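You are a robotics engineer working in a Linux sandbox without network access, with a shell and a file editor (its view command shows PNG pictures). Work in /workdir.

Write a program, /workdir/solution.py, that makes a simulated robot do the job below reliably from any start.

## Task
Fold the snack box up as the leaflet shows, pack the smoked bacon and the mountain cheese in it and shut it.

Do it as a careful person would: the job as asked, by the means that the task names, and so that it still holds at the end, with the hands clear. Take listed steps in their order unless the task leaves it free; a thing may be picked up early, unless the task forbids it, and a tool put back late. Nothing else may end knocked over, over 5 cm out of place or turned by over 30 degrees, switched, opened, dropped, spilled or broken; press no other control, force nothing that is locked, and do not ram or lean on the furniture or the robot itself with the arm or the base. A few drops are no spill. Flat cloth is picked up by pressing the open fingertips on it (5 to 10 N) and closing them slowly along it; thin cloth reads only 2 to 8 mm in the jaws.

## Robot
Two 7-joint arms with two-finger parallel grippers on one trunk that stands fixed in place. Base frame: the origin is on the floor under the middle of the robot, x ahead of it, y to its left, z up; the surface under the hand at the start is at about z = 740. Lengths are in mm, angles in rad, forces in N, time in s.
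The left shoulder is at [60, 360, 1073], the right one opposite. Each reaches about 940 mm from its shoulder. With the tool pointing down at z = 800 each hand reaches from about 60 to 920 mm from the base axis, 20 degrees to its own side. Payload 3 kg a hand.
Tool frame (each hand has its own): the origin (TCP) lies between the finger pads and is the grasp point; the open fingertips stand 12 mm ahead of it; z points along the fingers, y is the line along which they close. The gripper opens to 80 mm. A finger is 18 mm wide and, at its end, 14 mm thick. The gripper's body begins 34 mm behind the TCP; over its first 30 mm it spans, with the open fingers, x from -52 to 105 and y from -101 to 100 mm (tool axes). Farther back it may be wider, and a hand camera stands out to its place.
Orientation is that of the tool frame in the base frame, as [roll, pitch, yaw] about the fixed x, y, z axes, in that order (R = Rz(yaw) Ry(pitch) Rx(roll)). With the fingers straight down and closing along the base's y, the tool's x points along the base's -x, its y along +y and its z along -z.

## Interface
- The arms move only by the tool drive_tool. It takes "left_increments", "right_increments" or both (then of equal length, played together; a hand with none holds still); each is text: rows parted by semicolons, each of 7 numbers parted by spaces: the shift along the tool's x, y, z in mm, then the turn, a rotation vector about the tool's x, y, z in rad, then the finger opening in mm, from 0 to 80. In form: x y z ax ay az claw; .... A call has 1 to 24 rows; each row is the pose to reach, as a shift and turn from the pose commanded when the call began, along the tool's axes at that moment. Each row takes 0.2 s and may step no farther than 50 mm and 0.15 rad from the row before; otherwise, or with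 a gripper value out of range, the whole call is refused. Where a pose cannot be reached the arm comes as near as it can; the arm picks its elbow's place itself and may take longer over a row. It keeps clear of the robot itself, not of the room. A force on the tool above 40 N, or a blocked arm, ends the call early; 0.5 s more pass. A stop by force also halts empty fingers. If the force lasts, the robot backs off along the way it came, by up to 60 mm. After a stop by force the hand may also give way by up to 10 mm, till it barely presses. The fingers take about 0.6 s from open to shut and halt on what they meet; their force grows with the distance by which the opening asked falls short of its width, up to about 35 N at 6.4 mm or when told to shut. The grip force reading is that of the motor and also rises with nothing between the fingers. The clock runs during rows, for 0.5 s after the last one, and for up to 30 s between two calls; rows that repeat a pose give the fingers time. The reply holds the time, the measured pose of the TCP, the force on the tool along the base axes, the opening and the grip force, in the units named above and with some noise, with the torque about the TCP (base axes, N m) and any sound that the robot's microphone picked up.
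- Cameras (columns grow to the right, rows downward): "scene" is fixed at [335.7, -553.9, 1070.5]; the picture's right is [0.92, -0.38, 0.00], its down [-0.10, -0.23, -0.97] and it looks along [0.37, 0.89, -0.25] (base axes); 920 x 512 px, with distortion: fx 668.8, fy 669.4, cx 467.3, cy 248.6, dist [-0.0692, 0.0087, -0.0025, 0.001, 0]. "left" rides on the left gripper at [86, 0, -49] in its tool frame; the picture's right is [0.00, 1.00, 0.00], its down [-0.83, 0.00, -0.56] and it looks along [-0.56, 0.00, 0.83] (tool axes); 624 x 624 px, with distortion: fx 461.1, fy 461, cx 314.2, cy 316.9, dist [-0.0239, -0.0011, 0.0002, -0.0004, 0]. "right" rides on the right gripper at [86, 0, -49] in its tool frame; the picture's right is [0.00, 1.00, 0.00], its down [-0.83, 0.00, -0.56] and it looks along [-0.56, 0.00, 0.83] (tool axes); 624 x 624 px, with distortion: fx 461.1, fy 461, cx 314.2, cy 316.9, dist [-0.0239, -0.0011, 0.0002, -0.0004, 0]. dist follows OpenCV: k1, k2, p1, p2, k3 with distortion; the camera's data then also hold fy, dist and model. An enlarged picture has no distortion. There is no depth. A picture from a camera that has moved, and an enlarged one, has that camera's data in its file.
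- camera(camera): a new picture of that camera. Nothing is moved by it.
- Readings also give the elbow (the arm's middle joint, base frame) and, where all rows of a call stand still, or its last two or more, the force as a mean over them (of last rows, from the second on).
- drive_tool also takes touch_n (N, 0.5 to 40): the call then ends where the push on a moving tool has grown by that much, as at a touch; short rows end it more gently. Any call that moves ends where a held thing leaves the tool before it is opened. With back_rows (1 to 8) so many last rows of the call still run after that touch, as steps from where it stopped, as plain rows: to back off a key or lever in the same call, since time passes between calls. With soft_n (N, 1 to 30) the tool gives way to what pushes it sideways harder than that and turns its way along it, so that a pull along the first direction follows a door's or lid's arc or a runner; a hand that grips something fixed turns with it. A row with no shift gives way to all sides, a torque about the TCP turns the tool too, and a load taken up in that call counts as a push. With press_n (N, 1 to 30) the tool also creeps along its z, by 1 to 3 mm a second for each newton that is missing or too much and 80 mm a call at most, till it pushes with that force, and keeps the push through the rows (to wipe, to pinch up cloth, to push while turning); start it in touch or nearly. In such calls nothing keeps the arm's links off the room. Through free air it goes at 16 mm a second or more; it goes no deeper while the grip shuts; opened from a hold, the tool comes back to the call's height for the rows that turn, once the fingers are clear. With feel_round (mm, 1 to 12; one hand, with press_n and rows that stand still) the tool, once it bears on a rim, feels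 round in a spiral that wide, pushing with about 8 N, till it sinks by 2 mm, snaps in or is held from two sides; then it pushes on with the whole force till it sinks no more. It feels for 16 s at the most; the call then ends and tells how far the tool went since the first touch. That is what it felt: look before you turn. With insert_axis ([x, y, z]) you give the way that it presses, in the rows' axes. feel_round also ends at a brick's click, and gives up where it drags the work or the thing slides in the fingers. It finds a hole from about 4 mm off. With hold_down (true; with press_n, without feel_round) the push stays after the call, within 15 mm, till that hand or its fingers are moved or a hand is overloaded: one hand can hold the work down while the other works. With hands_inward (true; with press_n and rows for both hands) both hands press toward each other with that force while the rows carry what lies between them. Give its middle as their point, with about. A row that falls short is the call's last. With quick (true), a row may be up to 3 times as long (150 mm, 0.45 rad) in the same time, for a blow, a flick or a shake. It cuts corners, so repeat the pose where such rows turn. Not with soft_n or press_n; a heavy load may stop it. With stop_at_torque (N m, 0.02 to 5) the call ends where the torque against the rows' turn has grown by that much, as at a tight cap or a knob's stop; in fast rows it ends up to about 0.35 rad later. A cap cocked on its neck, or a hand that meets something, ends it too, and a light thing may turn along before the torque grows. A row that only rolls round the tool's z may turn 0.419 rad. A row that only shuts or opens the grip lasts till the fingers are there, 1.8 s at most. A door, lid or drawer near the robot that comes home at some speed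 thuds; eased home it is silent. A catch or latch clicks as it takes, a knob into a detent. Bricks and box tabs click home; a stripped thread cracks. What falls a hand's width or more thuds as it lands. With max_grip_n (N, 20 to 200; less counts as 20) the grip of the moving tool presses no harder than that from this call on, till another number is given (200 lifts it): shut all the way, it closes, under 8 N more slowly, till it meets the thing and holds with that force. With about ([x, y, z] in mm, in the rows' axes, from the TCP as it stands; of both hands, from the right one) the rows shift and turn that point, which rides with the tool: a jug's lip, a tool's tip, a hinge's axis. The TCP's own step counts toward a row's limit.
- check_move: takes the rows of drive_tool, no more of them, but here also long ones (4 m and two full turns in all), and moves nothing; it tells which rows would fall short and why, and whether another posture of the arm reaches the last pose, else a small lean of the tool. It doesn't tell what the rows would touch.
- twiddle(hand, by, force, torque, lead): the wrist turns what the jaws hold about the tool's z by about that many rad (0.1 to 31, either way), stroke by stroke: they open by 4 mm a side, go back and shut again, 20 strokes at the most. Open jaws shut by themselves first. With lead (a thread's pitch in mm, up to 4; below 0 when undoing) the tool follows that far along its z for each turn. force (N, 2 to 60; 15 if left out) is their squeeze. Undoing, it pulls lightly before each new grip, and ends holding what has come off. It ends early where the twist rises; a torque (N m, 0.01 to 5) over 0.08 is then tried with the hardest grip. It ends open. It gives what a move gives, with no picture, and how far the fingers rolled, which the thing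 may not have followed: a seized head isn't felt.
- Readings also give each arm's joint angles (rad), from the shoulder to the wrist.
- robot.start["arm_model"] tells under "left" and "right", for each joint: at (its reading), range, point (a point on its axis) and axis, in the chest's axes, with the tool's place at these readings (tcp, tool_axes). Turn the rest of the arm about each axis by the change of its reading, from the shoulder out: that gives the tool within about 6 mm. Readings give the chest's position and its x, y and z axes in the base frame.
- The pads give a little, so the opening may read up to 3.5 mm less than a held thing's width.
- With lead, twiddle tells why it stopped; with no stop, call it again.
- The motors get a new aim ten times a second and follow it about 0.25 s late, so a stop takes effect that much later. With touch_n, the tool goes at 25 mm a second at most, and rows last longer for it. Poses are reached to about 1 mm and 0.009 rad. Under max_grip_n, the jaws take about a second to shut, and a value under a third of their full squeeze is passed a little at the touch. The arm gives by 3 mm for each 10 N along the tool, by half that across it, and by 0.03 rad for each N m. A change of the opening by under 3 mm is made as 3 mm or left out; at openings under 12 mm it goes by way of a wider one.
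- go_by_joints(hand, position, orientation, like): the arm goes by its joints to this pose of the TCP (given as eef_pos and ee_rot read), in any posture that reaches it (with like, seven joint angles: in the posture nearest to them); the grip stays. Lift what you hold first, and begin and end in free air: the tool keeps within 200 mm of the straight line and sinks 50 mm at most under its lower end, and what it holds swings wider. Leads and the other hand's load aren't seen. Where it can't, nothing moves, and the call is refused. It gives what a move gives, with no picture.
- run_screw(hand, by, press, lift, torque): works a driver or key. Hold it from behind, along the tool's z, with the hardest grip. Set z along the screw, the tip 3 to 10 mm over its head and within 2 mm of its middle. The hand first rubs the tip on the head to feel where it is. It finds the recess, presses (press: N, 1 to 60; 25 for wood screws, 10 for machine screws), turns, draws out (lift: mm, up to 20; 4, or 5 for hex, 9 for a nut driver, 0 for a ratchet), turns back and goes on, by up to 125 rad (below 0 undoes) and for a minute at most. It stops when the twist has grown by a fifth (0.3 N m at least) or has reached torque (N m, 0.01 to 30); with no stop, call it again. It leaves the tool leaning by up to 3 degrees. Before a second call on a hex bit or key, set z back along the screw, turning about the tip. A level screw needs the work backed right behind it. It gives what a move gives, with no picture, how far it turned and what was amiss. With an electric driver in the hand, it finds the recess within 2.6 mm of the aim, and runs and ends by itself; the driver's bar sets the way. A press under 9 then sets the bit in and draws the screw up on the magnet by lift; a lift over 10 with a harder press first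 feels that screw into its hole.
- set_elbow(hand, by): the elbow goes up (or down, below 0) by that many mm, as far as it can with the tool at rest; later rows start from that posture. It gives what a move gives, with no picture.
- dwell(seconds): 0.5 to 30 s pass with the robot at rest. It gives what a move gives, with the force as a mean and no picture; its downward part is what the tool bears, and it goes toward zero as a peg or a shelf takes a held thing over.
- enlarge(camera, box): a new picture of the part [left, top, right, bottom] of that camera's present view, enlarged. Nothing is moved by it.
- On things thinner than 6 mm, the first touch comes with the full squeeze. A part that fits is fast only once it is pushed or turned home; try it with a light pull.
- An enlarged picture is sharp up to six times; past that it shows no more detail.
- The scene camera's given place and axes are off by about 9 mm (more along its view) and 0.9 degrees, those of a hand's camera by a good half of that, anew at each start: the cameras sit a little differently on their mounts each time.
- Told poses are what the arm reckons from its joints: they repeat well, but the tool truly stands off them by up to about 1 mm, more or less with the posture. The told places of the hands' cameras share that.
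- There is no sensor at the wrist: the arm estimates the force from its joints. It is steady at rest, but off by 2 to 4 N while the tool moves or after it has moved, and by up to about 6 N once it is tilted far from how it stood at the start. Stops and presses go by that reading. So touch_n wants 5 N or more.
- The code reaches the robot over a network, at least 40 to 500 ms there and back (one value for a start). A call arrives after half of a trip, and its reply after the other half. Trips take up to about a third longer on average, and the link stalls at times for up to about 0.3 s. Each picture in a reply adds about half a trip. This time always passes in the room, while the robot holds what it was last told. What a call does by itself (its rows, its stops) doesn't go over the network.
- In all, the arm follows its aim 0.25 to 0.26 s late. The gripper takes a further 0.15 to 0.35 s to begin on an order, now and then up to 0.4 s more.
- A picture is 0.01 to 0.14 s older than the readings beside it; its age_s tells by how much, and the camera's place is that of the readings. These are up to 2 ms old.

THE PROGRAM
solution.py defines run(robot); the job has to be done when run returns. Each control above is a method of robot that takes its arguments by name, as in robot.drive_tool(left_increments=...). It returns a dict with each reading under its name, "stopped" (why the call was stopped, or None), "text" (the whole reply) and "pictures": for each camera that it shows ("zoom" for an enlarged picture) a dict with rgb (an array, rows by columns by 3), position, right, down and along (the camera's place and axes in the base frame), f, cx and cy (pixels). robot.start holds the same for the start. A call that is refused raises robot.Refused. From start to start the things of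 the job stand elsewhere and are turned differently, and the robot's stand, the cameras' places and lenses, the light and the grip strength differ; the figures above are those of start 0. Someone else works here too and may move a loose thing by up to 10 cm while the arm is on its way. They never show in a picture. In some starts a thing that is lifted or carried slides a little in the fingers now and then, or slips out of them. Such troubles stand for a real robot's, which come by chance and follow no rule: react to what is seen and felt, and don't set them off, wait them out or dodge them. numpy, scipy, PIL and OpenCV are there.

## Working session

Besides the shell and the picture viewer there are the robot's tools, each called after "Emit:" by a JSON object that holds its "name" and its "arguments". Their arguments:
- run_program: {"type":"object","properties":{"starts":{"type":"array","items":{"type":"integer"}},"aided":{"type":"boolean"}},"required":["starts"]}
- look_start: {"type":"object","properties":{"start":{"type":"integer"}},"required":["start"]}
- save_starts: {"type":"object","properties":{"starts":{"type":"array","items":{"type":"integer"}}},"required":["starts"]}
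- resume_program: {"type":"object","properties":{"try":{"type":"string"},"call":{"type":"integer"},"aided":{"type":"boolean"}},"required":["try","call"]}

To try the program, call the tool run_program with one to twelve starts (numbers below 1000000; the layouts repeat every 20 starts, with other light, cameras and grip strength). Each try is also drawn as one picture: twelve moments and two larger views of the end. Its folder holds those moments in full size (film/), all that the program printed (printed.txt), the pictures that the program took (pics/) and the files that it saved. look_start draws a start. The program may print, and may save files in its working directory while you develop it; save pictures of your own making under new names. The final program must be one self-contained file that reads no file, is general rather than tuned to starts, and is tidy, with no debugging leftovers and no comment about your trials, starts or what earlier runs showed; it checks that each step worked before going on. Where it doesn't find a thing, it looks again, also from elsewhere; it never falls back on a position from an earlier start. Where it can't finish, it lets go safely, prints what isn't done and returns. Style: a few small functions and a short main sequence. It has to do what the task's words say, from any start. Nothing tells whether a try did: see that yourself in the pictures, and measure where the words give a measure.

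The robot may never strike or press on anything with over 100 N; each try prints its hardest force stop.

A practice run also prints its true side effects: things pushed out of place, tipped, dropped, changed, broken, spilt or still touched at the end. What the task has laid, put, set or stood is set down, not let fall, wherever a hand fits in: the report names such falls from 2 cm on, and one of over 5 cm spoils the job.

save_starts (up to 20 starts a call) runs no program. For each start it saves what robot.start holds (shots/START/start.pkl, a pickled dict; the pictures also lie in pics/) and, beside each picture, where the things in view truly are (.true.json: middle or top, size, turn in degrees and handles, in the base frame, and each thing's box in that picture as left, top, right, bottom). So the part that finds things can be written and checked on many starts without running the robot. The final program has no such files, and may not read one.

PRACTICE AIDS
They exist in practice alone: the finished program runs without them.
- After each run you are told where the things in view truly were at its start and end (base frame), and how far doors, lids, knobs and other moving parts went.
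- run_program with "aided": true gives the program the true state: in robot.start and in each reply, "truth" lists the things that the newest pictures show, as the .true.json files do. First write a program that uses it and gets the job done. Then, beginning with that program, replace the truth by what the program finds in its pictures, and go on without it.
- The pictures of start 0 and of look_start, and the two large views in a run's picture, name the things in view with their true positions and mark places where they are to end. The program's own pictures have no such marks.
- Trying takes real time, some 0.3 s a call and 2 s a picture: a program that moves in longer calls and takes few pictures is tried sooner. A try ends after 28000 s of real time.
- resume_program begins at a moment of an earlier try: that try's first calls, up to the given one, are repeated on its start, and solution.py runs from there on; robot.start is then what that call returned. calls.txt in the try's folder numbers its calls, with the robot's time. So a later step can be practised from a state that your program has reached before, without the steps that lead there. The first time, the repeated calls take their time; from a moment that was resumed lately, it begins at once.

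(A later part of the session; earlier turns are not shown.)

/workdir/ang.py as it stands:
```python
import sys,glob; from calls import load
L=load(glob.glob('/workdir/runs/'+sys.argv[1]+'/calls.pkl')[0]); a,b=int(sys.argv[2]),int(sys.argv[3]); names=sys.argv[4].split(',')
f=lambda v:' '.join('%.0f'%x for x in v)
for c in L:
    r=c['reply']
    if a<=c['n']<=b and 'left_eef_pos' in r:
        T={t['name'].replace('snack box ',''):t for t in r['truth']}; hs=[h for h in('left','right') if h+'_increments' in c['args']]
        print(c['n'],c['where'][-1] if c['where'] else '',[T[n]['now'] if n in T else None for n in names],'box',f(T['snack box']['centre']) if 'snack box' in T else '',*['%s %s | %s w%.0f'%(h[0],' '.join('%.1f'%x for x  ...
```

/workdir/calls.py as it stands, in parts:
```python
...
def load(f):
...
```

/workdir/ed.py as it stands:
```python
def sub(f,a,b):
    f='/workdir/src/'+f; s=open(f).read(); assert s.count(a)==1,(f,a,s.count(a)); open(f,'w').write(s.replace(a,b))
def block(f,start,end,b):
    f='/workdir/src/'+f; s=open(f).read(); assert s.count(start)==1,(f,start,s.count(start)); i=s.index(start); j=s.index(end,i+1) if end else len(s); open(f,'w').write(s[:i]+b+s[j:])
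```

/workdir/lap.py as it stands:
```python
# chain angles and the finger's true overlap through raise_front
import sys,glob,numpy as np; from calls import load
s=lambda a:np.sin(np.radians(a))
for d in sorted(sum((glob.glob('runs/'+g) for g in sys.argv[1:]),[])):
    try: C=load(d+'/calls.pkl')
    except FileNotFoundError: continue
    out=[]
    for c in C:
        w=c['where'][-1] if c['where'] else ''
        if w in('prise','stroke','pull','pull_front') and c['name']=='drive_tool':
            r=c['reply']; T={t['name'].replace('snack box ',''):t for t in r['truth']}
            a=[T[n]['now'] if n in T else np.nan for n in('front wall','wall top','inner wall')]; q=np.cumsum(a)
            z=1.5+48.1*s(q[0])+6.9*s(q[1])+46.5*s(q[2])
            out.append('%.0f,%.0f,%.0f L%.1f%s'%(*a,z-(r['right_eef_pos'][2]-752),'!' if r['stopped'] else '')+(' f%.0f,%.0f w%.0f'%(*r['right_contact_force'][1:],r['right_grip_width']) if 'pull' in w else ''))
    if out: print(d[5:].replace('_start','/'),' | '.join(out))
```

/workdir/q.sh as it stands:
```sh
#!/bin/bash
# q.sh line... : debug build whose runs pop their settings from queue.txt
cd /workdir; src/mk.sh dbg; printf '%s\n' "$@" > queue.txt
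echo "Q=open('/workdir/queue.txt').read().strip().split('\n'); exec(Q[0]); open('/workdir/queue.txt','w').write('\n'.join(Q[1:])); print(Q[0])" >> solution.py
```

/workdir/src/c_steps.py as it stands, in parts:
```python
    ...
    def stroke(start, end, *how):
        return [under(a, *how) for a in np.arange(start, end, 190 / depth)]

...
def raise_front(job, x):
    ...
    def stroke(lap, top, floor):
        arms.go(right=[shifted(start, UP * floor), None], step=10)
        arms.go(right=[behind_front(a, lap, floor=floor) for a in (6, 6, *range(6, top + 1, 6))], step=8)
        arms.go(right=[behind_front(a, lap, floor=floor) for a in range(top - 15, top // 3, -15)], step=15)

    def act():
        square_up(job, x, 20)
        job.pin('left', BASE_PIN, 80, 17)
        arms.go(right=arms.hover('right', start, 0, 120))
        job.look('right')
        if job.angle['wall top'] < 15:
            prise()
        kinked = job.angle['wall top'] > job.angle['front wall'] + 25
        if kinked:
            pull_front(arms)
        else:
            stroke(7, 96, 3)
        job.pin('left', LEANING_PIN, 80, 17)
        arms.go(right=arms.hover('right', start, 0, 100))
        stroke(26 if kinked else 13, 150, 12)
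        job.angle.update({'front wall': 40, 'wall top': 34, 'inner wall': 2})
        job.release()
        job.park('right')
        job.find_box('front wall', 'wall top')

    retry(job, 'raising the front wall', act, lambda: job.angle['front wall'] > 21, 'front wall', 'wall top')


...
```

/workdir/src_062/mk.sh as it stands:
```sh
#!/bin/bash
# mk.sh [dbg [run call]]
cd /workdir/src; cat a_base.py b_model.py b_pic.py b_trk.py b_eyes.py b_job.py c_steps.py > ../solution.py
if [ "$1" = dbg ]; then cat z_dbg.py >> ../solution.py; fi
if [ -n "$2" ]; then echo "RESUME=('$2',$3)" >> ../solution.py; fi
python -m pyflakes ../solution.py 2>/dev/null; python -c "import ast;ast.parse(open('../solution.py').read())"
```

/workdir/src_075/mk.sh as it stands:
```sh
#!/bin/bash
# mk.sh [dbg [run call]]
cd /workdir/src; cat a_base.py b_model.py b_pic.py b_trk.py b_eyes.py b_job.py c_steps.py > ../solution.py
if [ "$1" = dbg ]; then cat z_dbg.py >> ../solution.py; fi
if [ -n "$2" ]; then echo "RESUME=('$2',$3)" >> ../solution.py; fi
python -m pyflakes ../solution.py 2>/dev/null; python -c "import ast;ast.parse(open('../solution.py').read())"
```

```bash
cd /workdir && python lap.py '06[3-9]_*' '07[0-5]_*' | awk -F'|' '{print substr($1,1,9), $(NF-3),"|",$(NF-2),"|",$(NF-1),"|",$NF}' | tail -40; for r in 1711 1300; do echo $r; python - <<E
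from calls import load
L=load('runs/084_start$r/calls.pkl'); last=None
for c in L:
    r=c['reply']
    if 'truth' not in r: continue
    T={t['name'].replace('snack box ',''):t for t in r['truth']}
    a=[T[n]['now'] if n in T else None for n in ('left side','right side')]
    if c['n']<182 and None not in a and (last is None or max(abs(a[0]-last[0]),abs(a[1]-last[1]))>2.5) and c['n']>80: print(c['n'],c['where'][-1:],a,end='; '); last=a
print()
E
done
```

```text
073/19 17  10,26,1 L29.9  |  70,53,9 L18.7  |  93,50,7 L15.4  |  45,28,2 L35.4
074/15 15  9,28,1 L28.1  |  68,57,9 L16.8  |  92,52,6 L13.8  |  44,30,2 L35.4
075/11 17  9,27,1 L27.8  |  68,56,9 L16.7  |  92,52,6 L13.3  |  44,30,2 L34.7
075/20 15  8,28,1 L27.3  |  66,59,9 L15.9  |  91,55,6 L12.8  |  43,31,2 L34.7
075/21 20  10,25,1 L28.0  |  67,55,10 L17.5  |  91,52,7 L15.0  |  43,29,2 L33.4
075/23 19  10,27,1 L29.2  |  72,52,8 L18.7  |  93,50,7 L15.7  |  45,28,2 L34.6
075/25 16  9,27,1 L28.7  |  62,62,9 L14.5  |  87,61,7 L9.6  |  41,34,2 L33.5
075/26 17  9,28,1 L28.8  |  70,54,8 L18.3  |  92,51,6 L15.2  |  44,29,1 L35.5
075/28 18  10,26,1 L27.9  |  68,55,10 L17.6  |  92,52,7 L14.3  |  44,29,2 L34.4
075/29 20  11,23,1 L28.1  |  66,58,10 L16.2  |  90,55,7 L12.7  |  42,30,2 L32.9
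075/35 17  9,27,1 L28.3  |  66,60,10 L16.3  |  91,55,6 L12.9  |  43,31,2 L35.1
075/39 19  9,25,1 L27.1  |  69,53,9 L18.4  |  92,50,8 L15.6  |  44,27,2 L34.0
1711
81 ['picture'] [19.5, 82.4]; 83 ['lift_panel'] [87.5, 82.4]; 84 ['lift_panel'] [145.7, 82.4]; 86 ['lift_panel'] [86.4, 82.4]; 100 ['turn_ear'] [82.8, 82.4]; 108 ['turn_ear'] [82.8, 79.0]; 158 ['stroke'] [72.4, 74.7]; 172 ['roll_front'] [75.2, 75.0]; 175 ['close_front'] [82.2, 82.1]; 176 ['close_front'] [88.5, 86.7]; 177 ['close_front'] [90.2, 90.2]; 
1300
81 ['lift_panel'] [26.0, 82.5]; 82 ['lift_panel'] [7.7, 82.5]; 83 ['lift_panel'] [45.7, 82.5]; 84 ['lift_panel'] [17.3, 82.5]; 94 ['lift_panel'] [88.7, 82.4]; 95 ['lift_panel'] [145.8, 82.4]; 97 ['lift_panel'] [86.5, 82.4]; 111 ['turn_ear'] [82.5, 82.4]; 119 ['turn_ear'] [82.5, 78.7]; 
```

```bash
cd /workdir && python ang.py 084_start1711 152 163 'front wall,wall top,inner wall,left front ear,right front ear,left side,right side'; python ang.py 084_start1300 163 173 'front wall,wall top,inner wall,left front ear,right front ear,left side,right side'; python - <<E
from calls import load
for r,ns in ((1711,(157,158)),(1300,(168,169))):
  L=load('runs/084_start%d/calls.pkl'%r)
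  for c in L:
    if c['n'] in ns: print(c['n'],c['reply']['t'],c['args']['right_increments'][-150:], c['reply']['text'][:200].replace('\n',' | '))
E
```

```text
152 hold [12.1, 24.0, 1.3, None, 83.6, 81.9, 78.2] box 518 132 742 l 523.7 262.2 765.3 | 1 2 -0 w79
153 hold [12.1, 24.0, 1.3, None, 83.6, 81.9, 78.2] box 518 132 741 l 523.0 262.3 758.5 | 3 -2 13 w79
154 hold [12.1, 24.0, 1.3, None, 83.6, 81.9, 78.2] box 518 132 741 l 523.0 262.3 758.5 | 2 -2 16 w79
155 raise_front [12.1, 24.0, 1.3, 85.4, 83.6, None, 78.2] box 518 132 741 r 512.8 -87.0 851.5 | 1 -1 -0 w0
156 stroke [12.1, 23.9, 1.3, 85.4, 83.6, None, 78.2] box 518 132 741 r 512.8 -87.8 763.7 | 1 1 -1 w0
157 stroke [71.8, 35.5, 4.5, 85.9, 84.8, None, 78.2] box 519 132 744 r 515.7 11.9 820.4 | -2 -2 -2 w0
158 stroke [100.8, 41.9, 4.2, 138.2, 147.3, 72.4, 74.7] box 519 133 744 r 517.6 49.8 811.7 | 1 -6 1 w0
159 stroke [49.4, 24.2, 1.5, 85.4, 84.7, None, 73.2] box 519 133 741 r 514.3 -48.5 803.4 | 0 1 -0 w0
160 release [49.3, 24.2, 1.5, 85.4, 84.7, 71.6, 73.2] box 519 133 742 l 520.8 263.2 855.1 | 1 2 -2 w79 r 513.9 -48.0 852.1 | 1 1 -3 w0
161 park [49.3, 24.2, 1.5, 85.4, None, 71.6, 73.2] box 519 133 742 r 511.7 -128.8 882.1 | 1 0 -1 w0
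162 view [49.3, 24.2, 1.5, 85.4, 84.7, 71.6, 73.2] box 519 133 742 l 465.2 181.7 1036.6 | -2 -0 -1 w79
163 hold [12.2, 23.5, 1.3, None, None, 82.0, 78.4] box 573 266 742 l 580.9 396.9 765.6 | -0 -0 2 w80
164 hold [12.2, 23.5, 1.3, None, None, 82.0, 78.4] box 573 266 741 l 580.9 396.7 758.0 | 1 0 14 w80
165 hold [12.2, 23.5, 1.3, None, None, 82.0, 78.4] box 573 266 741 l 580.9 396.7 757.9 | 2 -1 19 w80
166 raise_front [12.2, 23.5, 1.3, 84.7, 84.3, None, 78.4] box 573 266 741 r 562.5 47.4 852.4 | 0 -1 1 w0
167 stroke [12.2, 23.5, 1.3, 84.7, 84.3, None, None] box 573 266 741 r 562.5 46.8 764.1 | 0 -1 1 w0
168 stroke [61.9, 50.3, 9.4, 84.7, 84.3, 82.0, None] box 573 266 741 r 566.9 147.1 822.5 | 0 -5 3 w0
169 stroke [93.3, 48.4, 7.9, 117.4, 108.4, 81.5, 79.2] box 573 266 741 r 568.9 184.6 813.6 | -2 -8 6 w0
170 stroke [45.7, 25.5, 1.5, 84.8, 84.4, None, 79.2] box 573 266 741 r 564.2 85.8 804.2 | 2 0 0 w0
171 release [45.7, 25.5, 1.5, 84.8, 84.4, 81.0, 79.2] box 573 266 742 l 578.0 396.4 855.2 | 1 -0 0 w80 r 564.4 85.7 852.0 | 2 -1 0 w0
172 park [45.7, 25.5, 1.5, None, None, 81.0, 79.2] box 573 266 742 r 560.9 5.2 882.3 | 1 -0 0 w0
173 view [45.7, 25.5, 1.5, 84.8, 84.4, 81.0, 79.2] box 573 266 742 l 520.0 317.1 1036.5 | 2 -2 -0 w80
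157 418.3 5 -56.2456 -0.2945 0.0000 0.0000 0.0000; -0.0000 95.9948 -56.2447 -0.3554 0.0000 0.0000 0.0000; -0.0000 100.0210 -56.1632 -0.3859 0.0000 0.0000 0.0000 t: 418.3 | left_eef_pos: [523.0, 262.6, 758.4] | left_ee_rot: [-3.14, -0.611, -1.6] | left_contact_force: [1.4, -2.8, 19.4] | left_torque: [0.07, 0.24, 0.06] | left_grip_width: 79.4 | left_grip_force: 0.1 | left_jo
158 420.9 .9266 16.6270 -0.1726 0.0000 0.0000 0.0000; -0.0000 29.5405 19.8377 -0.1726 0.0000 0.0000 0.0000; -0.0000 33.1545 23.0484 -0.1726 0.0000 0.0000 0.0000 t: 420.9 | left_eef_pos: [523.1, 263.5, 758.3] | left_ee_rot: [-3.14, -0.611, -1.599] | left_contact_force: [1.3, -1.3, 19.3] | left_torque: [0.09, 0.21, 0.11] | left_grip_width: 79.4 | left_grip_force: 0.0 | left_
168 464.7 56.2456 -0.2945 0.0000 -0.0000 0.0000; -0.0000 95.9948 -56.2447 -0.3554 0.0000 -0.0000 0.0000; -0.0000 100.0210 -56.1632 -0.3859 0.0000 -0.0000 0.0000 t: 464.7 | left_eef_pos: [580.9, 396.8, 757.9] | left_ee_rot: [-3.14, -0.609, -1.621] | left_contact_force: [2.1, -0.9, 18.6] | left_torque: [-0.22, 0.34, 0.19] | left_grip_width: 79.6 | left_grip_force: 0.0 | left
169 467.5 66 16.6270 -0.1726 0.0000 -0.0000 0.0000; -0.0000 29.5405 19.8377 -0.1726 0.0000 -0.0000 0.0000; -0.0000 33.1545 23.0484 -0.1726 0.0000 -0.0000 0.0000 t: 467.5 | left_eef_pos: [580.9, 396.9, 757.9] | left_ee_rot: [-3.14, -0.609, -1.621] | left_contact_force: [2.4, -0.7, 18.2] | left_torque: [-0.24, 0.36, 0.19] | left_grip_width: 79.6 | left_grip_force: 0.0 | left
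```

```bash
cd /workdir && python - <<'E'
from ed import sub
sub('c_steps.py',"stroke(26 if kinked else 13, 150, 12)","stroke(26 if kinked else 13, 150, 25)")
E
./q.sh "RESUME=('084_start1711',132); STOP='locking the front wall'" "RESUME=('084_start1605',134); STOP='locking the front wall'" "RESUME=('077_start204',173); MID={'front wall':3,'wall top':40}; STOP='locking the front wall'"
```

```text
(no output)
```

Emit:
{"name": "resume_program", "arguments": {"try": "084_start1711", "call": 132, "aided": true}}

```text
start 1711: the program ran to its end; ended at 503 s after 60 calls; force stops 0; side effects: none; picture: runs/085_start1711/film.png
truly, at the start (base frame, mm): snack box middle [611.0, 36.0, 741.0], turned -7.0 degrees; smoked bacon middle [656.0, -256.0, 757.0], turned -76.0 degrees; snack box inside top [611.0, 38.0, 743.0], turned -7.0 degrees; mountain cheese middle [567.0, -278.0, 757.0], turned -76.0 degrees; snack box back wall middle [625.0, 156.0, 741.0], turned to -0.0 degrees (shut 90.0, open 0.0); leaflet middle [866.0, 86.0, 873.0], turned -90.0 degrees; snack box right back ear middle [740.0, 142.0, 741.0], turned to 0.0 degrees (shut 90.0, open 0.0); snack box lid middle [639.0, 271.0, 741.0], turned to 0.0 degrees (shut 90.0, open 0.0); snack box left back ear middle [510.0, 169.0, 741.0], turned to 0.0 degrees (shut 90.0, open 0.0); picnic board middle [611.0, -267.0, 744.0], turned -76.0 degrees; snack box right lid wing middle [744.0, 262.0, 741.0], turned to 0.0 degrees (shut 90.0, open 0.0); snack box right side middle [726.0, 23.0, 741.0], turned to 0.0 degrees (shut 90.0, open 0.0); snack box left lid wing middle [534.0, 287.0, 741.0], turned to 0.0 degrees (shut 90.0, open 0.0); snack box inner wall middle [590.0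, -137.0, 741.0], turned to 0.0 degrees (shut 90.0, open 0.0); snack box left side middle [496.0, 50.0, 741.0], turned to 0.0 degrees (shut 90.0, open 0.0); snack box left front ear middle [482.0, -72.0, 741.0], turned to -0.0 degrees (shut 90.0, open 0.0)
truly, at the end (base frame, mm): snack box middle [518.0, 132.0, 742.0], turned -1.0 degrees; smoked bacon middle [656.0, -256.0, 757.0], turned -76.0 degrees; snack box inside top [518.0, 134.0, 743.0], turned -1.0 degrees; mountain cheese middle [567.0, -278.0, 757.0], turned -76.0 degrees; snack box wall top middle [517.0, 38.0, 790.0], turned to 89.0 degrees (shut 90.0, open 0.0); snack box left front ear middle [454.0, 40.0, 766.0], turned to 89.6 degrees (shut 90.0, open 0.0); snack box inner wall middle [517.0, 42.0, 766.0], turned to 90.1 degrees (shut 90.0, open 0.0); snack box front wall middle [516.0, 35.0, 766.0], turned to 89.4 degrees (shut 90.0, open 0.0); snack box lid flap middle [524.0, 479.0, 742.0], turned to 0.0 degrees (shut 90.0, open 0.0); snack box left side middle [426.0, 133.0, 766.0], turned to 89.2 degrees (shut 90.0, open 0.0); snack box right front ear middle [579.0, 37.0, 766.0], turned to 89.6 degrees (shut 90.0, open 0.0); snack box right side middle [610.0, 130.0, 766.0], turned to 89.2 degrees (shut 90.0, open 0.0); snack box left back ear middle [455.0, 229.0, 766.0], turned to 83.4 degrees (shut 90.0, open 0.0); snack box lid middle [522.0, 368.0, 741.0], turned to 0.0 degrees (shut 90.0, open 0.0); snack box right back ear middle [585.0, 226.0, 766.0], turned to 86.1 degrees (shut 90.0, open 0.0); snack box right lid wing middle [628.0, 370.0, 742.0], turned to 0.1 degrees (shut 90.0, open 0.0)
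truly, parts that move: snack box back wall turns from 90 (shut) to 0 (open) degrees: -0 at the start, -0.2 to -0 on the way, -0 at the end; snack box right back ear turns from 90 (shut) to 0 (open) degrees: 0 at the start, -11.9 to 148.7 on the way, 86.1 at the end; snack box lid turns from 90 (shut) to 0 (open) degrees: 0 at the start, 0 to 0.1 on the way, 0 at the end; snack box left back ear turns from 90 (shut) to 0 (open) degrees: 0 at the start, -25.3 to 143.1 on the way, 83.4 at the end; snack box right lid wing turns from 90 (shut) to 0 (open) degrees: 0 at the start, 0 to 0.1 on the way, 0.1 at the end; snack box right side turns from 90 (shut) to 0 (open) degrees: 0 at the start, 0 to 140.2 on the way, 89.2 at the end; snack box left lid wing turns from 90 (shut) to 0 (open) degrees: 0 at the start, 0 to 0 on the way, 0 at the end; snack box inner wall turns from 90 (shut) to 0 (open) degrees: 0 at the start, 0 to 107.4 on the way, 90.1 at the end
RESUME=('084_start1711',132); STOP='locking the front wall'
432 c163 #1 find 0.72 fw=43(45) wt=31(26)
  c184 lock_front/press_tabs heard: click, click
steps: rfw c132, lfw c163
```

Emit:
{"name": "resume_program", "arguments": {"try": "084_start1605", "call": 134, "aided": true}}

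```text
start 1605: the program ran to its end; ended at 518 s after 65 calls; force stops 0; side effects: none; picture: runs/086_start1605/film.png
truly, at the start (base frame, mm): snack box middle [683.0, 46.0, 741.0], turned 5.0 degrees; smoked bacon middle [694.0, -275.0, 757.0], turned -86.0 degrees; snack box inside top [683.0, 47.0, 743.0], turned 5.0 degrees; mountain cheese middle [602.0, -282.0, 757.0], turned -86.0 degrees; picnic board middle [648.0, -279.0, 744.0], turned -86.0 degrees; snack box back wall middle [674.0, 166.0, 741.0], turned to -0.0 degrees (shut 90.0, open 0.0); snack box left back ear middle [559.0, 156.0, 741.0], turned to 0.0 degrees (shut 90.0, open 0.0); snack box lid middle [665.0, 281.0, 741.0], turned to 0.0 degrees (shut 90.0, open 0.0); snack box left side middle [568.0, 37.0, 741.0], turned to 0.0 degrees (shut 90.0, open 0.0); snack box left lid wing middle [559.0, 276.0, 741.0], turned to 0.0 degrees (shut 90.0, open 0.0); snack box right back ear middle [789.0, 175.0, 741.0], turned to 0.0 degrees (shut 90.0, open 0.0); snack box inner wall middle [697.0, -129.0, 741.0], turned to 0.0 degrees (shut 90.0, open 0.0); snack box right lid wing middle [770.0, 293.0, 741.0], turned to 0.0 degrees (shut 90.0, open 0.0); snack box right side middle [799.0, 55.0, 741.0], turned to 0.0 degrees (shut 90.0, open 0.0); snack box left front ear middle [578.0, -85.0, 741.0], turned to -0.0 degrees (shut 90.0, open 0.0); snack box wall top middle [695.0, -102.0, 741.0], turned to -0.0 degrees (shut 90.0, open 0.0)
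truly, at the end (base frame, mm): snack box middle [571.0, 130.0, 742.0], turned 0.0 degrees; smoked bacon middle [694.0, -275.0, 757.0], turned -86.0 degrees; snack box inside top [571.0, 132.0, 743.0], turned 0.0 degrees; mountain cheese middle [602.0, -282.0, 757.0], turned -86.0 degrees; snack box wall top middle [571.0, 37.0, 790.0], turned to 89.0 degrees (shut 90.0, open 0.0); snack box left front ear middle [509.0, 37.0, 766.0], turned to 89.6 degrees (shut 90.0, open 0.0); snack box inner wall middle [571.0, 40.0, 766.0], turned to 90.2 degrees (shut 90.0, open 0.0); snack box front wall middle [571.0, 33.0, 766.0], turned to 89.4 degrees (shut 90.0, open 0.0); snack box lid flap middle [571.0, 477.0, 742.0], turned to 0.0 degrees (shut 90.0, open 0.0); snack box left side middle [479.0, 130.0, 766.0], turned to 89.2 degrees (shut 90.0, open 0.0); snack box right front ear middle [634.0, 37.0, 766.0], turned to 89.6 degrees (shut 90.0, open 0.0); snack box right side middle [663.0, 130.0, 766.0], turned to 89.2 degrees (shut 90.0, open 0.0); snack box left back ear middle [506.0, 226.0, 766.0], turned to 84.0 degrees (shut 90.0, open 0.0); snack box lid middle [571.0, 366.0, 741.0], turned to 0.0 degrees (shut 90.0, open 0.0); snack box right back ear middle [636.0, 226.0, 766.0], turned to 84.3 degrees (shut 90.0, open 0.0); snack box left lid wing middle [465.0, 370.0, 742.0], turned to 0.1 degrees (shut 90.0, open 0.0)
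truly, parts that move: snack box back wall turns from 90 (shut) to 0 (open) degrees: -0 at the start, -0.2 to 0.1 on the way, -0 at the end; snack box left back ear turns from 90 (shut) to 0 (open) degrees: 0 at the start, -26.3 to 144.7 on the way, 84 at the end; snack box lid turns from 90 (shut) to 0 (open) degrees: 0 at the start, 0 to 0.2 on the way, 0 at the end; snack box left side turns from 90 (shut) to 0 (open) degrees: 0 at the start, 0 to 146.8 on the way, 89.2 at the end; snack box left lid wing turns from 90 (shut) to 0 (open) degrees: 0 at the start, 0 to 0.1 on the way, 0.1 at the end; snack box right back ear turns from 90 (shut) to 0 (open) degrees: 0 at the start, -20.1 to 144.5 on the way, 84.3 at the end; snack box inner wall turns from 90 (shut) to 0 (open) degrees: 0 at the start, 0 to 105.7 on the way, 90.2 at the end; snack box right lid wing turns from 90 (shut) to 0 (open) degrees: 0 at the start, 0 to 0.1 on the way, 0.1 at the end
RESUME=('084_start1605',134); STOP='locking the front wall'
435 c165 #1 find 0.69 fw=43(45) wt=34(30)
  c176 lock_front/close_front stopped in row 4 (right hand): the held thing left the tool
  c191 lock_front/press_tabs heard: click, click
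steps: rfw c134, lfw c165
```

Emit:
{"name": "resume_program", "arguments": {"try": "076_start204", "call": 173, "aided": true}}

```text
start 204: the program ran to its end; ended at 564 s after 50 calls; force stops 0; side effects: none; picture: runs/087_start204/film.png
truly, at the start (base frame, mm): snack box middle [559.0, 274.0, 741.0], turned 10.0 degrees; smoked bacon middle [622.0, -63.0, 757.0], turned -80.0 degrees; snack box inside top [559.0, 275.0, 743.0], turned 10.0 degrees; mountain cheese middle [532.0, -79.0, 757.0], turned -80.0 degrees; snack box back wall middle [539.0, 393.0, 741.0], turned to -0.0 degrees (shut 90.0, open 0.0); snack box left back ear middle [425.0, 373.0, 741.0], turned to 0.0 degrees (shut 90.0, open 0.0); snack box left side middle [445.0, 254.0, 741.0], turned to 0.0 degrees (shut 90.0, open 0.0); picnic board middle [577.0, -71.0, 744.0], turned -80.0 degrees; snack box right back ear middle [653.0, 411.0, 741.0], turned to 0.0 degrees (shut 90.0, open 0.0); snack box lid middle [520.0, 506.0, 741.0], turned to 0.0 degrees (shut 90.0, open 0.0); snack box right side middle [673.0, 293.0, 741.0], turned to 0.0 degrees (shut 90.0, open 0.0); snack box left lid wing middle [415.0, 492.0, 741.0], turned to 0.0 degrees (shut 90.0, open 0.0); snack box front wall middle [579.0, 154.0, 741.0], turned to -0.0 degrees (shut 90.0, open 0.0); snack box right lid wing middle [623.0, 527.0, 741.0], turned to 0.0 degrees (shut 90.0, open 0.0); snack box left front ear middle [465.0, 134.0, 741.0], turned to -0.0 degrees (shut 90.0, open 0.0); snack box inner wall middle [588.0, 101.0, 741.0], turned to 0.0 degrees (shut 90.0, open 0.0)
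truly, at the end (base frame, mm): snack box middle [540.0, 274.0, 742.0], turned -1.0 degrees; smoked bacon middle [622.0, -63.0, 757.0], turned -80.0 degrees; snack box inside top [540.0, 276.0, 743.0], turned -1.0 degrees; mountain cheese middle [532.0, -79.0, 757.0], turned -80.0 degrees; snack box wall top middle [538.0, 181.0, 790.0], turned to 88.5 degrees (shut 90.0, open 0.0); snack box left front ear middle [475.0, 182.0, 766.0], turned to 89.6 degrees (shut 90.0, open 0.0); snack box inner wall middle [538.0, 185.0, 766.0], turned to 90.7 degrees (shut 90.0, open 0.0); snack box front wall middle [538.0, 177.0, 766.0], turned to 89.4 degrees (shut 90.0, open 0.0); snack box lid flap middle [546.0, 621.0, 742.0], turned to 0.0 degrees (shut 90.0, open 0.0); snack box left side middle [448.0, 276.0, 766.0], turned to 89.2 degrees (shut 90.0, open 0.0); snack box right front ear middle [601.0, 180.0, 766.0], turned to 89.6 degrees (shut 90.0, open 0.0); snack box right side middle [632.0, 272.0, 766.0], turned to 89.2 degrees (shut 90.0, open 0.0); snack box left back ear middle [477.0, 372.0, 766.0], turned to 83.4 degrees (shut 90.0, open 0.0); snack box lid middle [544.0, 510.0, 741.0], turned to 0.0 degrees (shut 90.0, open 0.0); snack box right back ear middle [607.0, 369.0, 766.0], turned to 83.9 degrees (shut 90.0, open 0.0); snack box left lid wing middle [439.0, 516.0, 742.0], turned to 0.1 degrees (shut 90.0, open 0.0)
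truly, parts that move: snack box back wall turns from 90 (shut) to 0 (open) degrees: -0 at the start, -0 to 2.3 on the way, -0 at the end; snack box left back ear turns from 90 (shut) to 0 (open) degrees: 0 at the start, -23.8 to 143.3 on the way, 83.4 at the end; snack box left side turns from 90 (shut) to 0 (open) degrees: 0 at the start, 0 to 145.4 on the way, 89.2 at the end; snack box right back ear turns from 90 (shut) to 0 (open) degrees: 0 at the start, -12.6 to 145.5 on the way, 83.9 at the end; snack box lid turns from 90 (shut) to 0 (open) degrees: 0 at the start, -0.1 to 0 on the way, 0 at the end; snack box right side turns from 90 (shut) to 0 (open) degrees: 0 at the start, 0 to 140.5 on the way, 89.2 at the end; snack box left lid wing turns from 90 (shut) to 0 (open) degrees: 0 at the start, 0 to 0.1 on the way, 0.1 at the end; snack box front wall turns from 90 (shut) to 0 (open) degrees: -0 at the start, -0 to 90.6 on the way, 89.4 at the end
RESUME=('077_start204',173); MID={'front wall':3,'wall top':40}; STOP='locking the front wall'
442 c178 #0 find 0.61 fw=0(4) wt=59(52)
507 c200 #2 find 0.67 fw=21(24) wt=57(52)
  c212 lock_front/close_front stopped in row 5 (right hand): the held thing left the tool
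  c215 lock_front/press_tabs heard: click, click
steps: rfw c178, lfw c200
```

```bash
cd /workdir && python lap.py '085_*' '086_*' '087_*'; python - <<'E'
from ed import sub
sub('c_steps.py',"job.angle['front wall'] > 21","job.angle['front wall'] > 18")
E
cat > unused.py <<'E'
import ast,sys,collections
src=open('solution.py').read(); t=ast.parse(src)
used=collections.Counter()
for n in ast.walk(t):
    if isinstance(n,ast.Name) and isinstance(n.ctx,ast.Load): used[n.id]+=1
    if isinstance(n,ast.Attribute) and isinstance(n.ctx,ast.Load): used[n.attr]+=1
import builtins
defs=set(dir(builtins))
for n in ast.walk(t):
    if isinstance(n,(ast.FunctionDef,ast.ClassDef)):
        defs.add(n.name)
        if not used[n.name] and n.name not in('run','__init__'): print('unused def',n.name)
    if isinstance(n,ast.Name) and isinstance(n.ctx,ast.Store):
        defs.add(n.id)
        if not used[n.id] and n.id!='_': print('unused name',n.id,n.lineno)
    if isinstance(n,ast.arg): defs.add(n.arg)
    if isinstance(n,ast.alias):
        defs.add(n.asname or n.name)
        if not used[n.asname or n.name]: print('unused import',n.name)
    if isinstance(n,ast.FunctionDef):
        loc={m.id for m in ast.walk(n) if isinstance(m,ast.Name) and isinstance(m.ctx,ast.Load)}
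        for a in n.args.args:
            if a.arg not in loc and a.arg!='self': print('unused arg',n.name,a.arg)
        for m in ast.walk(n):
            if isinstance(m,ast.Name) and isinstance(m.ctx,ast.Store) and m.id not in loc and m.id!='_': print('unused local',n.name,m.id)
for n in ast.walk(t):
    if isinstance(n,ast.Name) and n.id not in defs: print('undefined',n.id,n.lineno)
print(len(src.splitlines()),'lines; longest',max(map(len,src.splitlines())))
E
src/mk.sh && python unused.py && cp solution.py solution_088.py && cp -r src src_088 && grep -c "truth\|pickle\|open(" solution.py
```

```text
085/1711 17,22,14 L0.9 | 1,7,1 L0.4 | 1,7,1 L6.9 | 34,50,14 L8.4 | 9,28,3 L7.9 | 13,23,1 L19.4 | 61,51,10 L19.2 | 93,50,8 L15.3 | 45,26,2 L35.6
086/1605 17,21,14 L0.7 | 1,6,1 L-0.2 | 1,6,0 L6.0 | 31,56,12 L6.8 | 6,31,3 L6.5 | 11,26,1 L17.9 | 59,57,10 L17.5 | 93,53,6 L13.5 | 45,30,2 L36.4
087/204 4,52,0 L20.9 f-0,0 w64 | 18,58,2 L12.5 f0,0 w50 | 15,52,1 L39.1 | 38,93,5 L10.1 | 61,95,5 L4.0 | 24,52,2 L35.0
undefined snag 1343
undefined snag 814
1363 lines; longest 124
0
```

Emit:
{"name": "run_program", "arguments": {"starts": [2000,2103,2205,2306,2408,2509,2611,2715,2804,2918,3007,3112]}}

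```text
start 2000: the program ran to its end; ended at 900 s after 353 calls; force stops 0; side effects: none; picture: runs/088_start2000/film.png
truly, at the start (base frame, mm): snack box middle [634.0, 247.0, 741.0], turned -27.0 degrees; smoked bacon middle [712.0, -77.0, 757.0], turned -94.0 degrees; snack box inside top [634.0, 248.0, 743.0], turned -27.0 degrees; mountain cheese middle [620.0, -70.0, 757.0], turned -94.0 degrees; picnic board middle [666.0, -73.0, 744.0], turned -94.0 degrees; snack box left front ear middle [475.0, 189.0, 741.0], turned to -0.0 degrees (shut 90.0, open 0.0); snack box left side middle [530.0, 299.0, 741.0], turned to 0.0 degrees (shut 90.0, open 0.0); snack box front wall middle [579.0, 139.0, 741.0], turned to -0.0 degrees (shut 90.0, open 0.0); snack box wall top middle [567.0, 114.0, 741.0], turned to -0.0 degrees (shut 90.0, open 0.0); snack box inner wall middle [555.0, 90.0, 741.0], turned to 0.0 degrees (shut 90.0, open 0.0); snack box left back ear middle [584.0, 406.0, 741.0], turned to 0.0 degrees (shut 90.0, open 0.0); snack box back wall middle [688.0, 355.0, 741.0], turned to -0.0 degrees (shut 90.0, open 0.0); snack box right front ear middle [682.0, 86.0, 741.0], turned to -0.0 degrees (shut 90.0, open 0.0); snack box right side middle [737.0, 195.0, 741.0], turned to 0.0 degrees (shut 90.0, open 0.0)
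truly, at the end (base frame, mm): snack box middle [561.0, 132.0, 741.0], turned 1.0 degrees; snack box inside top [561.0, 134.0, 743.0], turned 1.0 degrees; snack box wall top middle [562.0, 39.0, 790.0], turned to 89.6 degrees (shut 90.0, open 0.0); snack box front wall middle [562.0, 35.0, 766.0], turned to 89.4 degrees (shut 90.0, open 0.0); snack box inner wall middle [562.0, 43.0, 766.0], turned to 89.5 degrees (shut 90.0, open 0.0); snack box lid flap middle [562.0, 46.0, 766.0], turned to 89.2 degrees (shut 90.0, open 0.0); picnic board middle [666.0, -73.0, 744.0], turned -94.0 degrees; snack box lid middle [561.0, 137.0, 787.0], turned to 91.0 degrees (shut 90.0, open 0.0); snack box left lid wing middle [474.0, 133.0, 768.0], turned to 90.1 degrees (shut 90.0, open 0.0); snack box right lid wing middle [648.0, 136.0, 769.0], turned to 88.0 degrees (shut 90.0, open 0.0); snack box right side middle [652.0, 134.0, 766.0], turned to 89.3 degrees (shut 90.0, open 0.0); snack box left side middle [469.0, 131.0, 766.0], turned to 89.3 degrees (shut 90.0, open 0.0); snack box back wall middle [559.0, 229.0, 766.0], turned to 90.3 degrees (shut 90.0, open 0.0); snack box left back ear middle [494.0, 225.0, 766.0], turned to 89.8 degrees (shut 90.0, open 0.0)
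truly, parts that move: snack box left front ear turns from 90 (shut) to 0 (open) degrees: -0 at the start, -27.9 to 147.4 on the way, 89.6 at the end; snack box left side turns from 90 (shut) to 0 (open) degrees: 0 at the start, 0 to 146.6 on the way, 89.3 at the end; snack box front wall turns from 90 (shut) to 0 (open) degrees: -0 at the start, -0 to 93.9 on the way, 89.4 at the end; snack box wall top turns from 90 (shut) to 0 (open) degrees: -0 at the start, -0 to 97.7 on the way, 89.6 at the end; snack box inner wall turns from 90 (shut) to 0 (open) degrees: 0 at the start, 0 to 106.6 on the way, 89.5 at the end; snack box left back ear turns from 90 (shut) to 0 (open) degrees: 0 at the start, -26.6 to 144.1 on the way, 89.8 at the end; snack box back wall turns from 90 (shut) to 0 (open) degrees: -0 at the start, -0.1 to 90.5 on the way, 90.3 at the end; snack box right front ear turns from 90 (shut) to 0 (open) degrees: -0 at the start, -16.6 to 145.8 on the way, 89.6 at the end
The box is folded, packed and shut.

start 2103: the program ran to its end; ended at 858 s after 362 calls; force stops 0; side effects: none; picture: runs/088_start2103/film.png
truly, at the start (base frame, mm): snack box middle [662.0, 242.0, 741.0], turned 53.0 degrees; smoked bacon middle [642.0, -59.0, 757.0], turned -4.0 degrees; snack box inside top [660.0, 243.0, 743.0], turned 53.0 degrees; mountain cheese middle [637.0, -151.0, 757.0], turned -4.0 degrees; snack box lid middle [474.0, 385.0, 741.0], turned to -0.0 degrees (shut 90.0, open 0.0); picnic board middle [639.0, -105.0, 744.0], turned -4.0 degrees; snack box left lid wing middle [407.0, 303.0, 741.0], turned to 0.0 degrees (shut 90.0, open 0.0); snack box back wall middle [566.0, 315.0, 741.0], turned to 0.0 degrees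 (shut 90.0, open 0.0); snack box lid flap middle [385.0, 453.0, 741.0], turned to -0.0 degrees (shut 90.0, open 0.0); snack box right lid wing middle [535.0, 472.0, 741.0], turned to 0.0 degrees (shut 90.0, open 0.0); snack box left back ear middle [496.0, 223.0, 741.0], turned to 0.0 degrees (shut 90.0, open 0.0); snack box right back ear middle [636.0, 407.0, 741.0], turned to 0.0 degrees (shut 90.0, open 0.0); snack box left front ear middle [689.0, 76.0, 741.0], turned to 0.0 degrees (shut 90.0, open 0.0); snack box left side middle [592.0, 150.0, 741.0], turned to 0.0 degrees (shut 90.0, open 0.0); snack box right side middle [732.0, 334.0, 741.0], turned to -0.0 degrees (shut 90.0, open 0.0); snack box front wall middle [758.0, 169.0, 741.0], turned to -0.0 degrees (shut 90.0, open 0.0)
truly, at the end (base frame, mm): snack box middle [559.0, 120.0, 741.0], turned 0.0 degrees; snack box inside top [559.0, 122.0, 743.0], turned 0.0 degrees; snack box wall top middle [559.0, 27.0, 790.0], turned to 89.5 degrees (shut 90.0, open 0.0); snack box front wall middle [559.0, 24.0, 766.0], turned to 89.4 degrees (shut 90.0, open 0.0); picnic board middle [639.0, -105.0, 744.0], turned -4.0 degrees; snack box inner wall middle [559.0, 31.0, 766.0], turned to 89.7 degrees (shut 90.0, open 0.0); snack box lid flap middle [559.0, 34.0, 763.0], turned to 87.5 degrees (shut 90.0, open 0.0); snack box left front ear middle [496.0, 27.0, 766.0], turned to 89.6 degrees (shut 90.0, open 0.0); snack box lid middle [559.0, 126.0, 786.0], turned to 92.6 degrees (shut 90.0, open 0.0); snack box left lid wing middle [472.0, 124.0, 767.0], turned to 90.0 degrees (shut 90.0, open 0.0); snack box left side middle [467.0, 121.0, 766.0], turned to 89.4 degrees (shut 90.0, open 0.0); snack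 box right lid wing middle [647.0, 123.0, 767.0], turned to 88.6 degrees (shut 90.0, open 0.0); snack box right side middle [651.0, 120.0, 766.0], turned to 89.4 degrees (shut 90.0, open 0.0); snack box back wall middle [560.0, 217.0, 766.0], turned to 89.4 degrees (shut 90.0, open 0.0); snack box left back ear middle [495.0, 214.0, 766.0], turned to 89.5 degrees (shut 90.0, open 0.0); red t-shirt middle [980.0, 664.0, 768.0], its own corners (two of the hem, then the upper outer ends) [[975.0, 604.0, 776.0], [955.0, 657.0, 741.0], [991.0, 717.0, 741.0], [1017.0, 563.0, 755.0]], the middle of its top edge [1041.0, 663.0, 743.0], 20% lying open
truly, parts that move: snack box lid turns from 90 (shut) to 0 (open) degrees: -0 at the start, -1 to 92.6 on the way, 92.6 at the end; snack box left lid wing turns from 90 (shut) to 0 (open) degrees: 0 at the start, 0 to 153.8 on the way, 90 at the end; snack box back wall turns from 90 (shut) to 0 (open) degrees: 0 at the start, -0.5 to 90.5 on the way, 89.4 at the end; snack box lid flap turns from 90 (shut) to 0 (open) degrees: -0 at the start, -0 to 119.6 on the way, 87.5 at the end; snack box right lid wing turns from 90 (shut) to 0 (open) degrees: 0 at the start, 0 to 151.4 on the way, 88.6 at the end; snack box left back ear turns from 90 (shut) to 0 (open) degrees: 0 at the start, -25.2 to 144.8 on the way, 89.5 at the end; snack box right back ear turns from 90 (shut) to 0 (open) degrees: 0 at the start, -10.4 to 145 on the way, 89.5 at the end; snack box left front ear turns from 90 (shut) to 0 (open) degrees: 0 at the start, -27.9 to 145.8 on the way, 89.6 at the end
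The box is folded, packed and shut.

start 2205: the program ran to its end; ended at 851 s after 337 calls; force stops 0; side effects: none; picture: runs/088_start2205/film.png
truly, at the start (base frame, mm): snack box middle [683.0, 46.0, 741.0], turned 5.0 degrees; smoked bacon middle [694.0, -275.0, 757.0], turned -86.0 degrees; snack box inside top [683.0, 48.0, 743.0], turned 5.0 degrees; mountain cheese middle [602.0, -282.0, 757.0], turned -86.0 degrees; picnic board middle [648.0, -279.0, 744.0], turned -86.0 degrees; snack box left back ear middle [559.0, 157.0, 741.0], turned to 0.0 degrees (shut 90.0, open 0.0); snack box left front ear middle [578.0, -85.0, 741.0], turned to -0.0 degrees (shut 90.0, open 0.0); snack box back wall middle [674.0, 166.0, 741.0], turned to -0.0 degrees (shut 90.0, open 0.0); snack box left side middle [568.0, 37.0, 741.0], turned to 0.0 degrees (shut 90.0, open 0.0); snack box inner wall middle [697.0, -129.0, 741.0], turned to 0.0 degrees (shut 90.0, open 0.0); snack box left lid wing middle [559.0, 276.0, 741.0], turned to 0.0 degrees (shut 90.0, open 0.0); snack box lid middle [665.0, 281.0, 741.0], turned to 0.0 degrees (shut 90.0, open 0.0); snack box wall top middle [695.0, -102.0, 741.0], turned to -0.0 degrees (shut 90.0, open 0.0); snack box right back ear middle [789.0, 175.0, 741.0], turned to 0.0 degrees (shut 90.0, open 0.0); snack box front wall middle [693.0, -74.0, 741.0], turned to -0.0 degrees (shut 90.0, open 0.0); snack box right side middle [799.0, 55.0, 741.0], turned to 0.0 degrees (shut 90.0, open 0.0)
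truly, at the end (base frame, mm): snack box middle [564.0, -70.0, 741.0], turned 1.0 degrees; snack box inside top [563.0, -69.0, 743.0], turned 1.0 degrees; snack box wall top middle [565.0, -164.0, 790.0], turned to 90.1 degrees (shut 90.0, open 0.0); snack box front wall middle [565.0, -167.0, 766.0], turned to 89.4 degrees (shut 90.0, open 0.0); picnic board middle [648.0, -279.0, 744.0], turned -86.0 degrees; snack box inner wall middle [565.0, -160.0, 766.0], turned to 89.0 degrees (shut 90.0, open 0.0); snack box lid flap middle [565.0, -156.0, 766.0], turned to 88.8 degrees (shut 90.0, open 0.0); snack box left front ear middle [503.0, -165.0, 766.0], turned to 89.6 degrees (shut 90.0, open 0.0); snack box lid middle [563.0, -65.0, 787.0], turned to 91.4 degrees (shut 90.0, open 0.0); snack box left lid wing middle [477.0, -70.0, 768.0], turned to 92.3 degrees (shut 90.0, open 0.0); snack box right lid wing middle [650.0, -66.0, 768.0], turned to 90.6 degrees (shut 90.0, open 0.0); snack box left side middle [472.0, -72.0, 766.0], turned to 89.3 degrees (shut 90.0, open 0.0); snack box right side middle [655.0, -69.0, 766.0], turned to 89.3 degrees (shut 90.0, open 0.0); snack box back wall middle [562.0, 26.0, 766.0], turned to 89.9 degrees (shut 90.0, open 0.0); snack box left back ear middle [497.0, 22.0, 766.0], turned to 89.6 degrees (shut 90.0, open 0.0)
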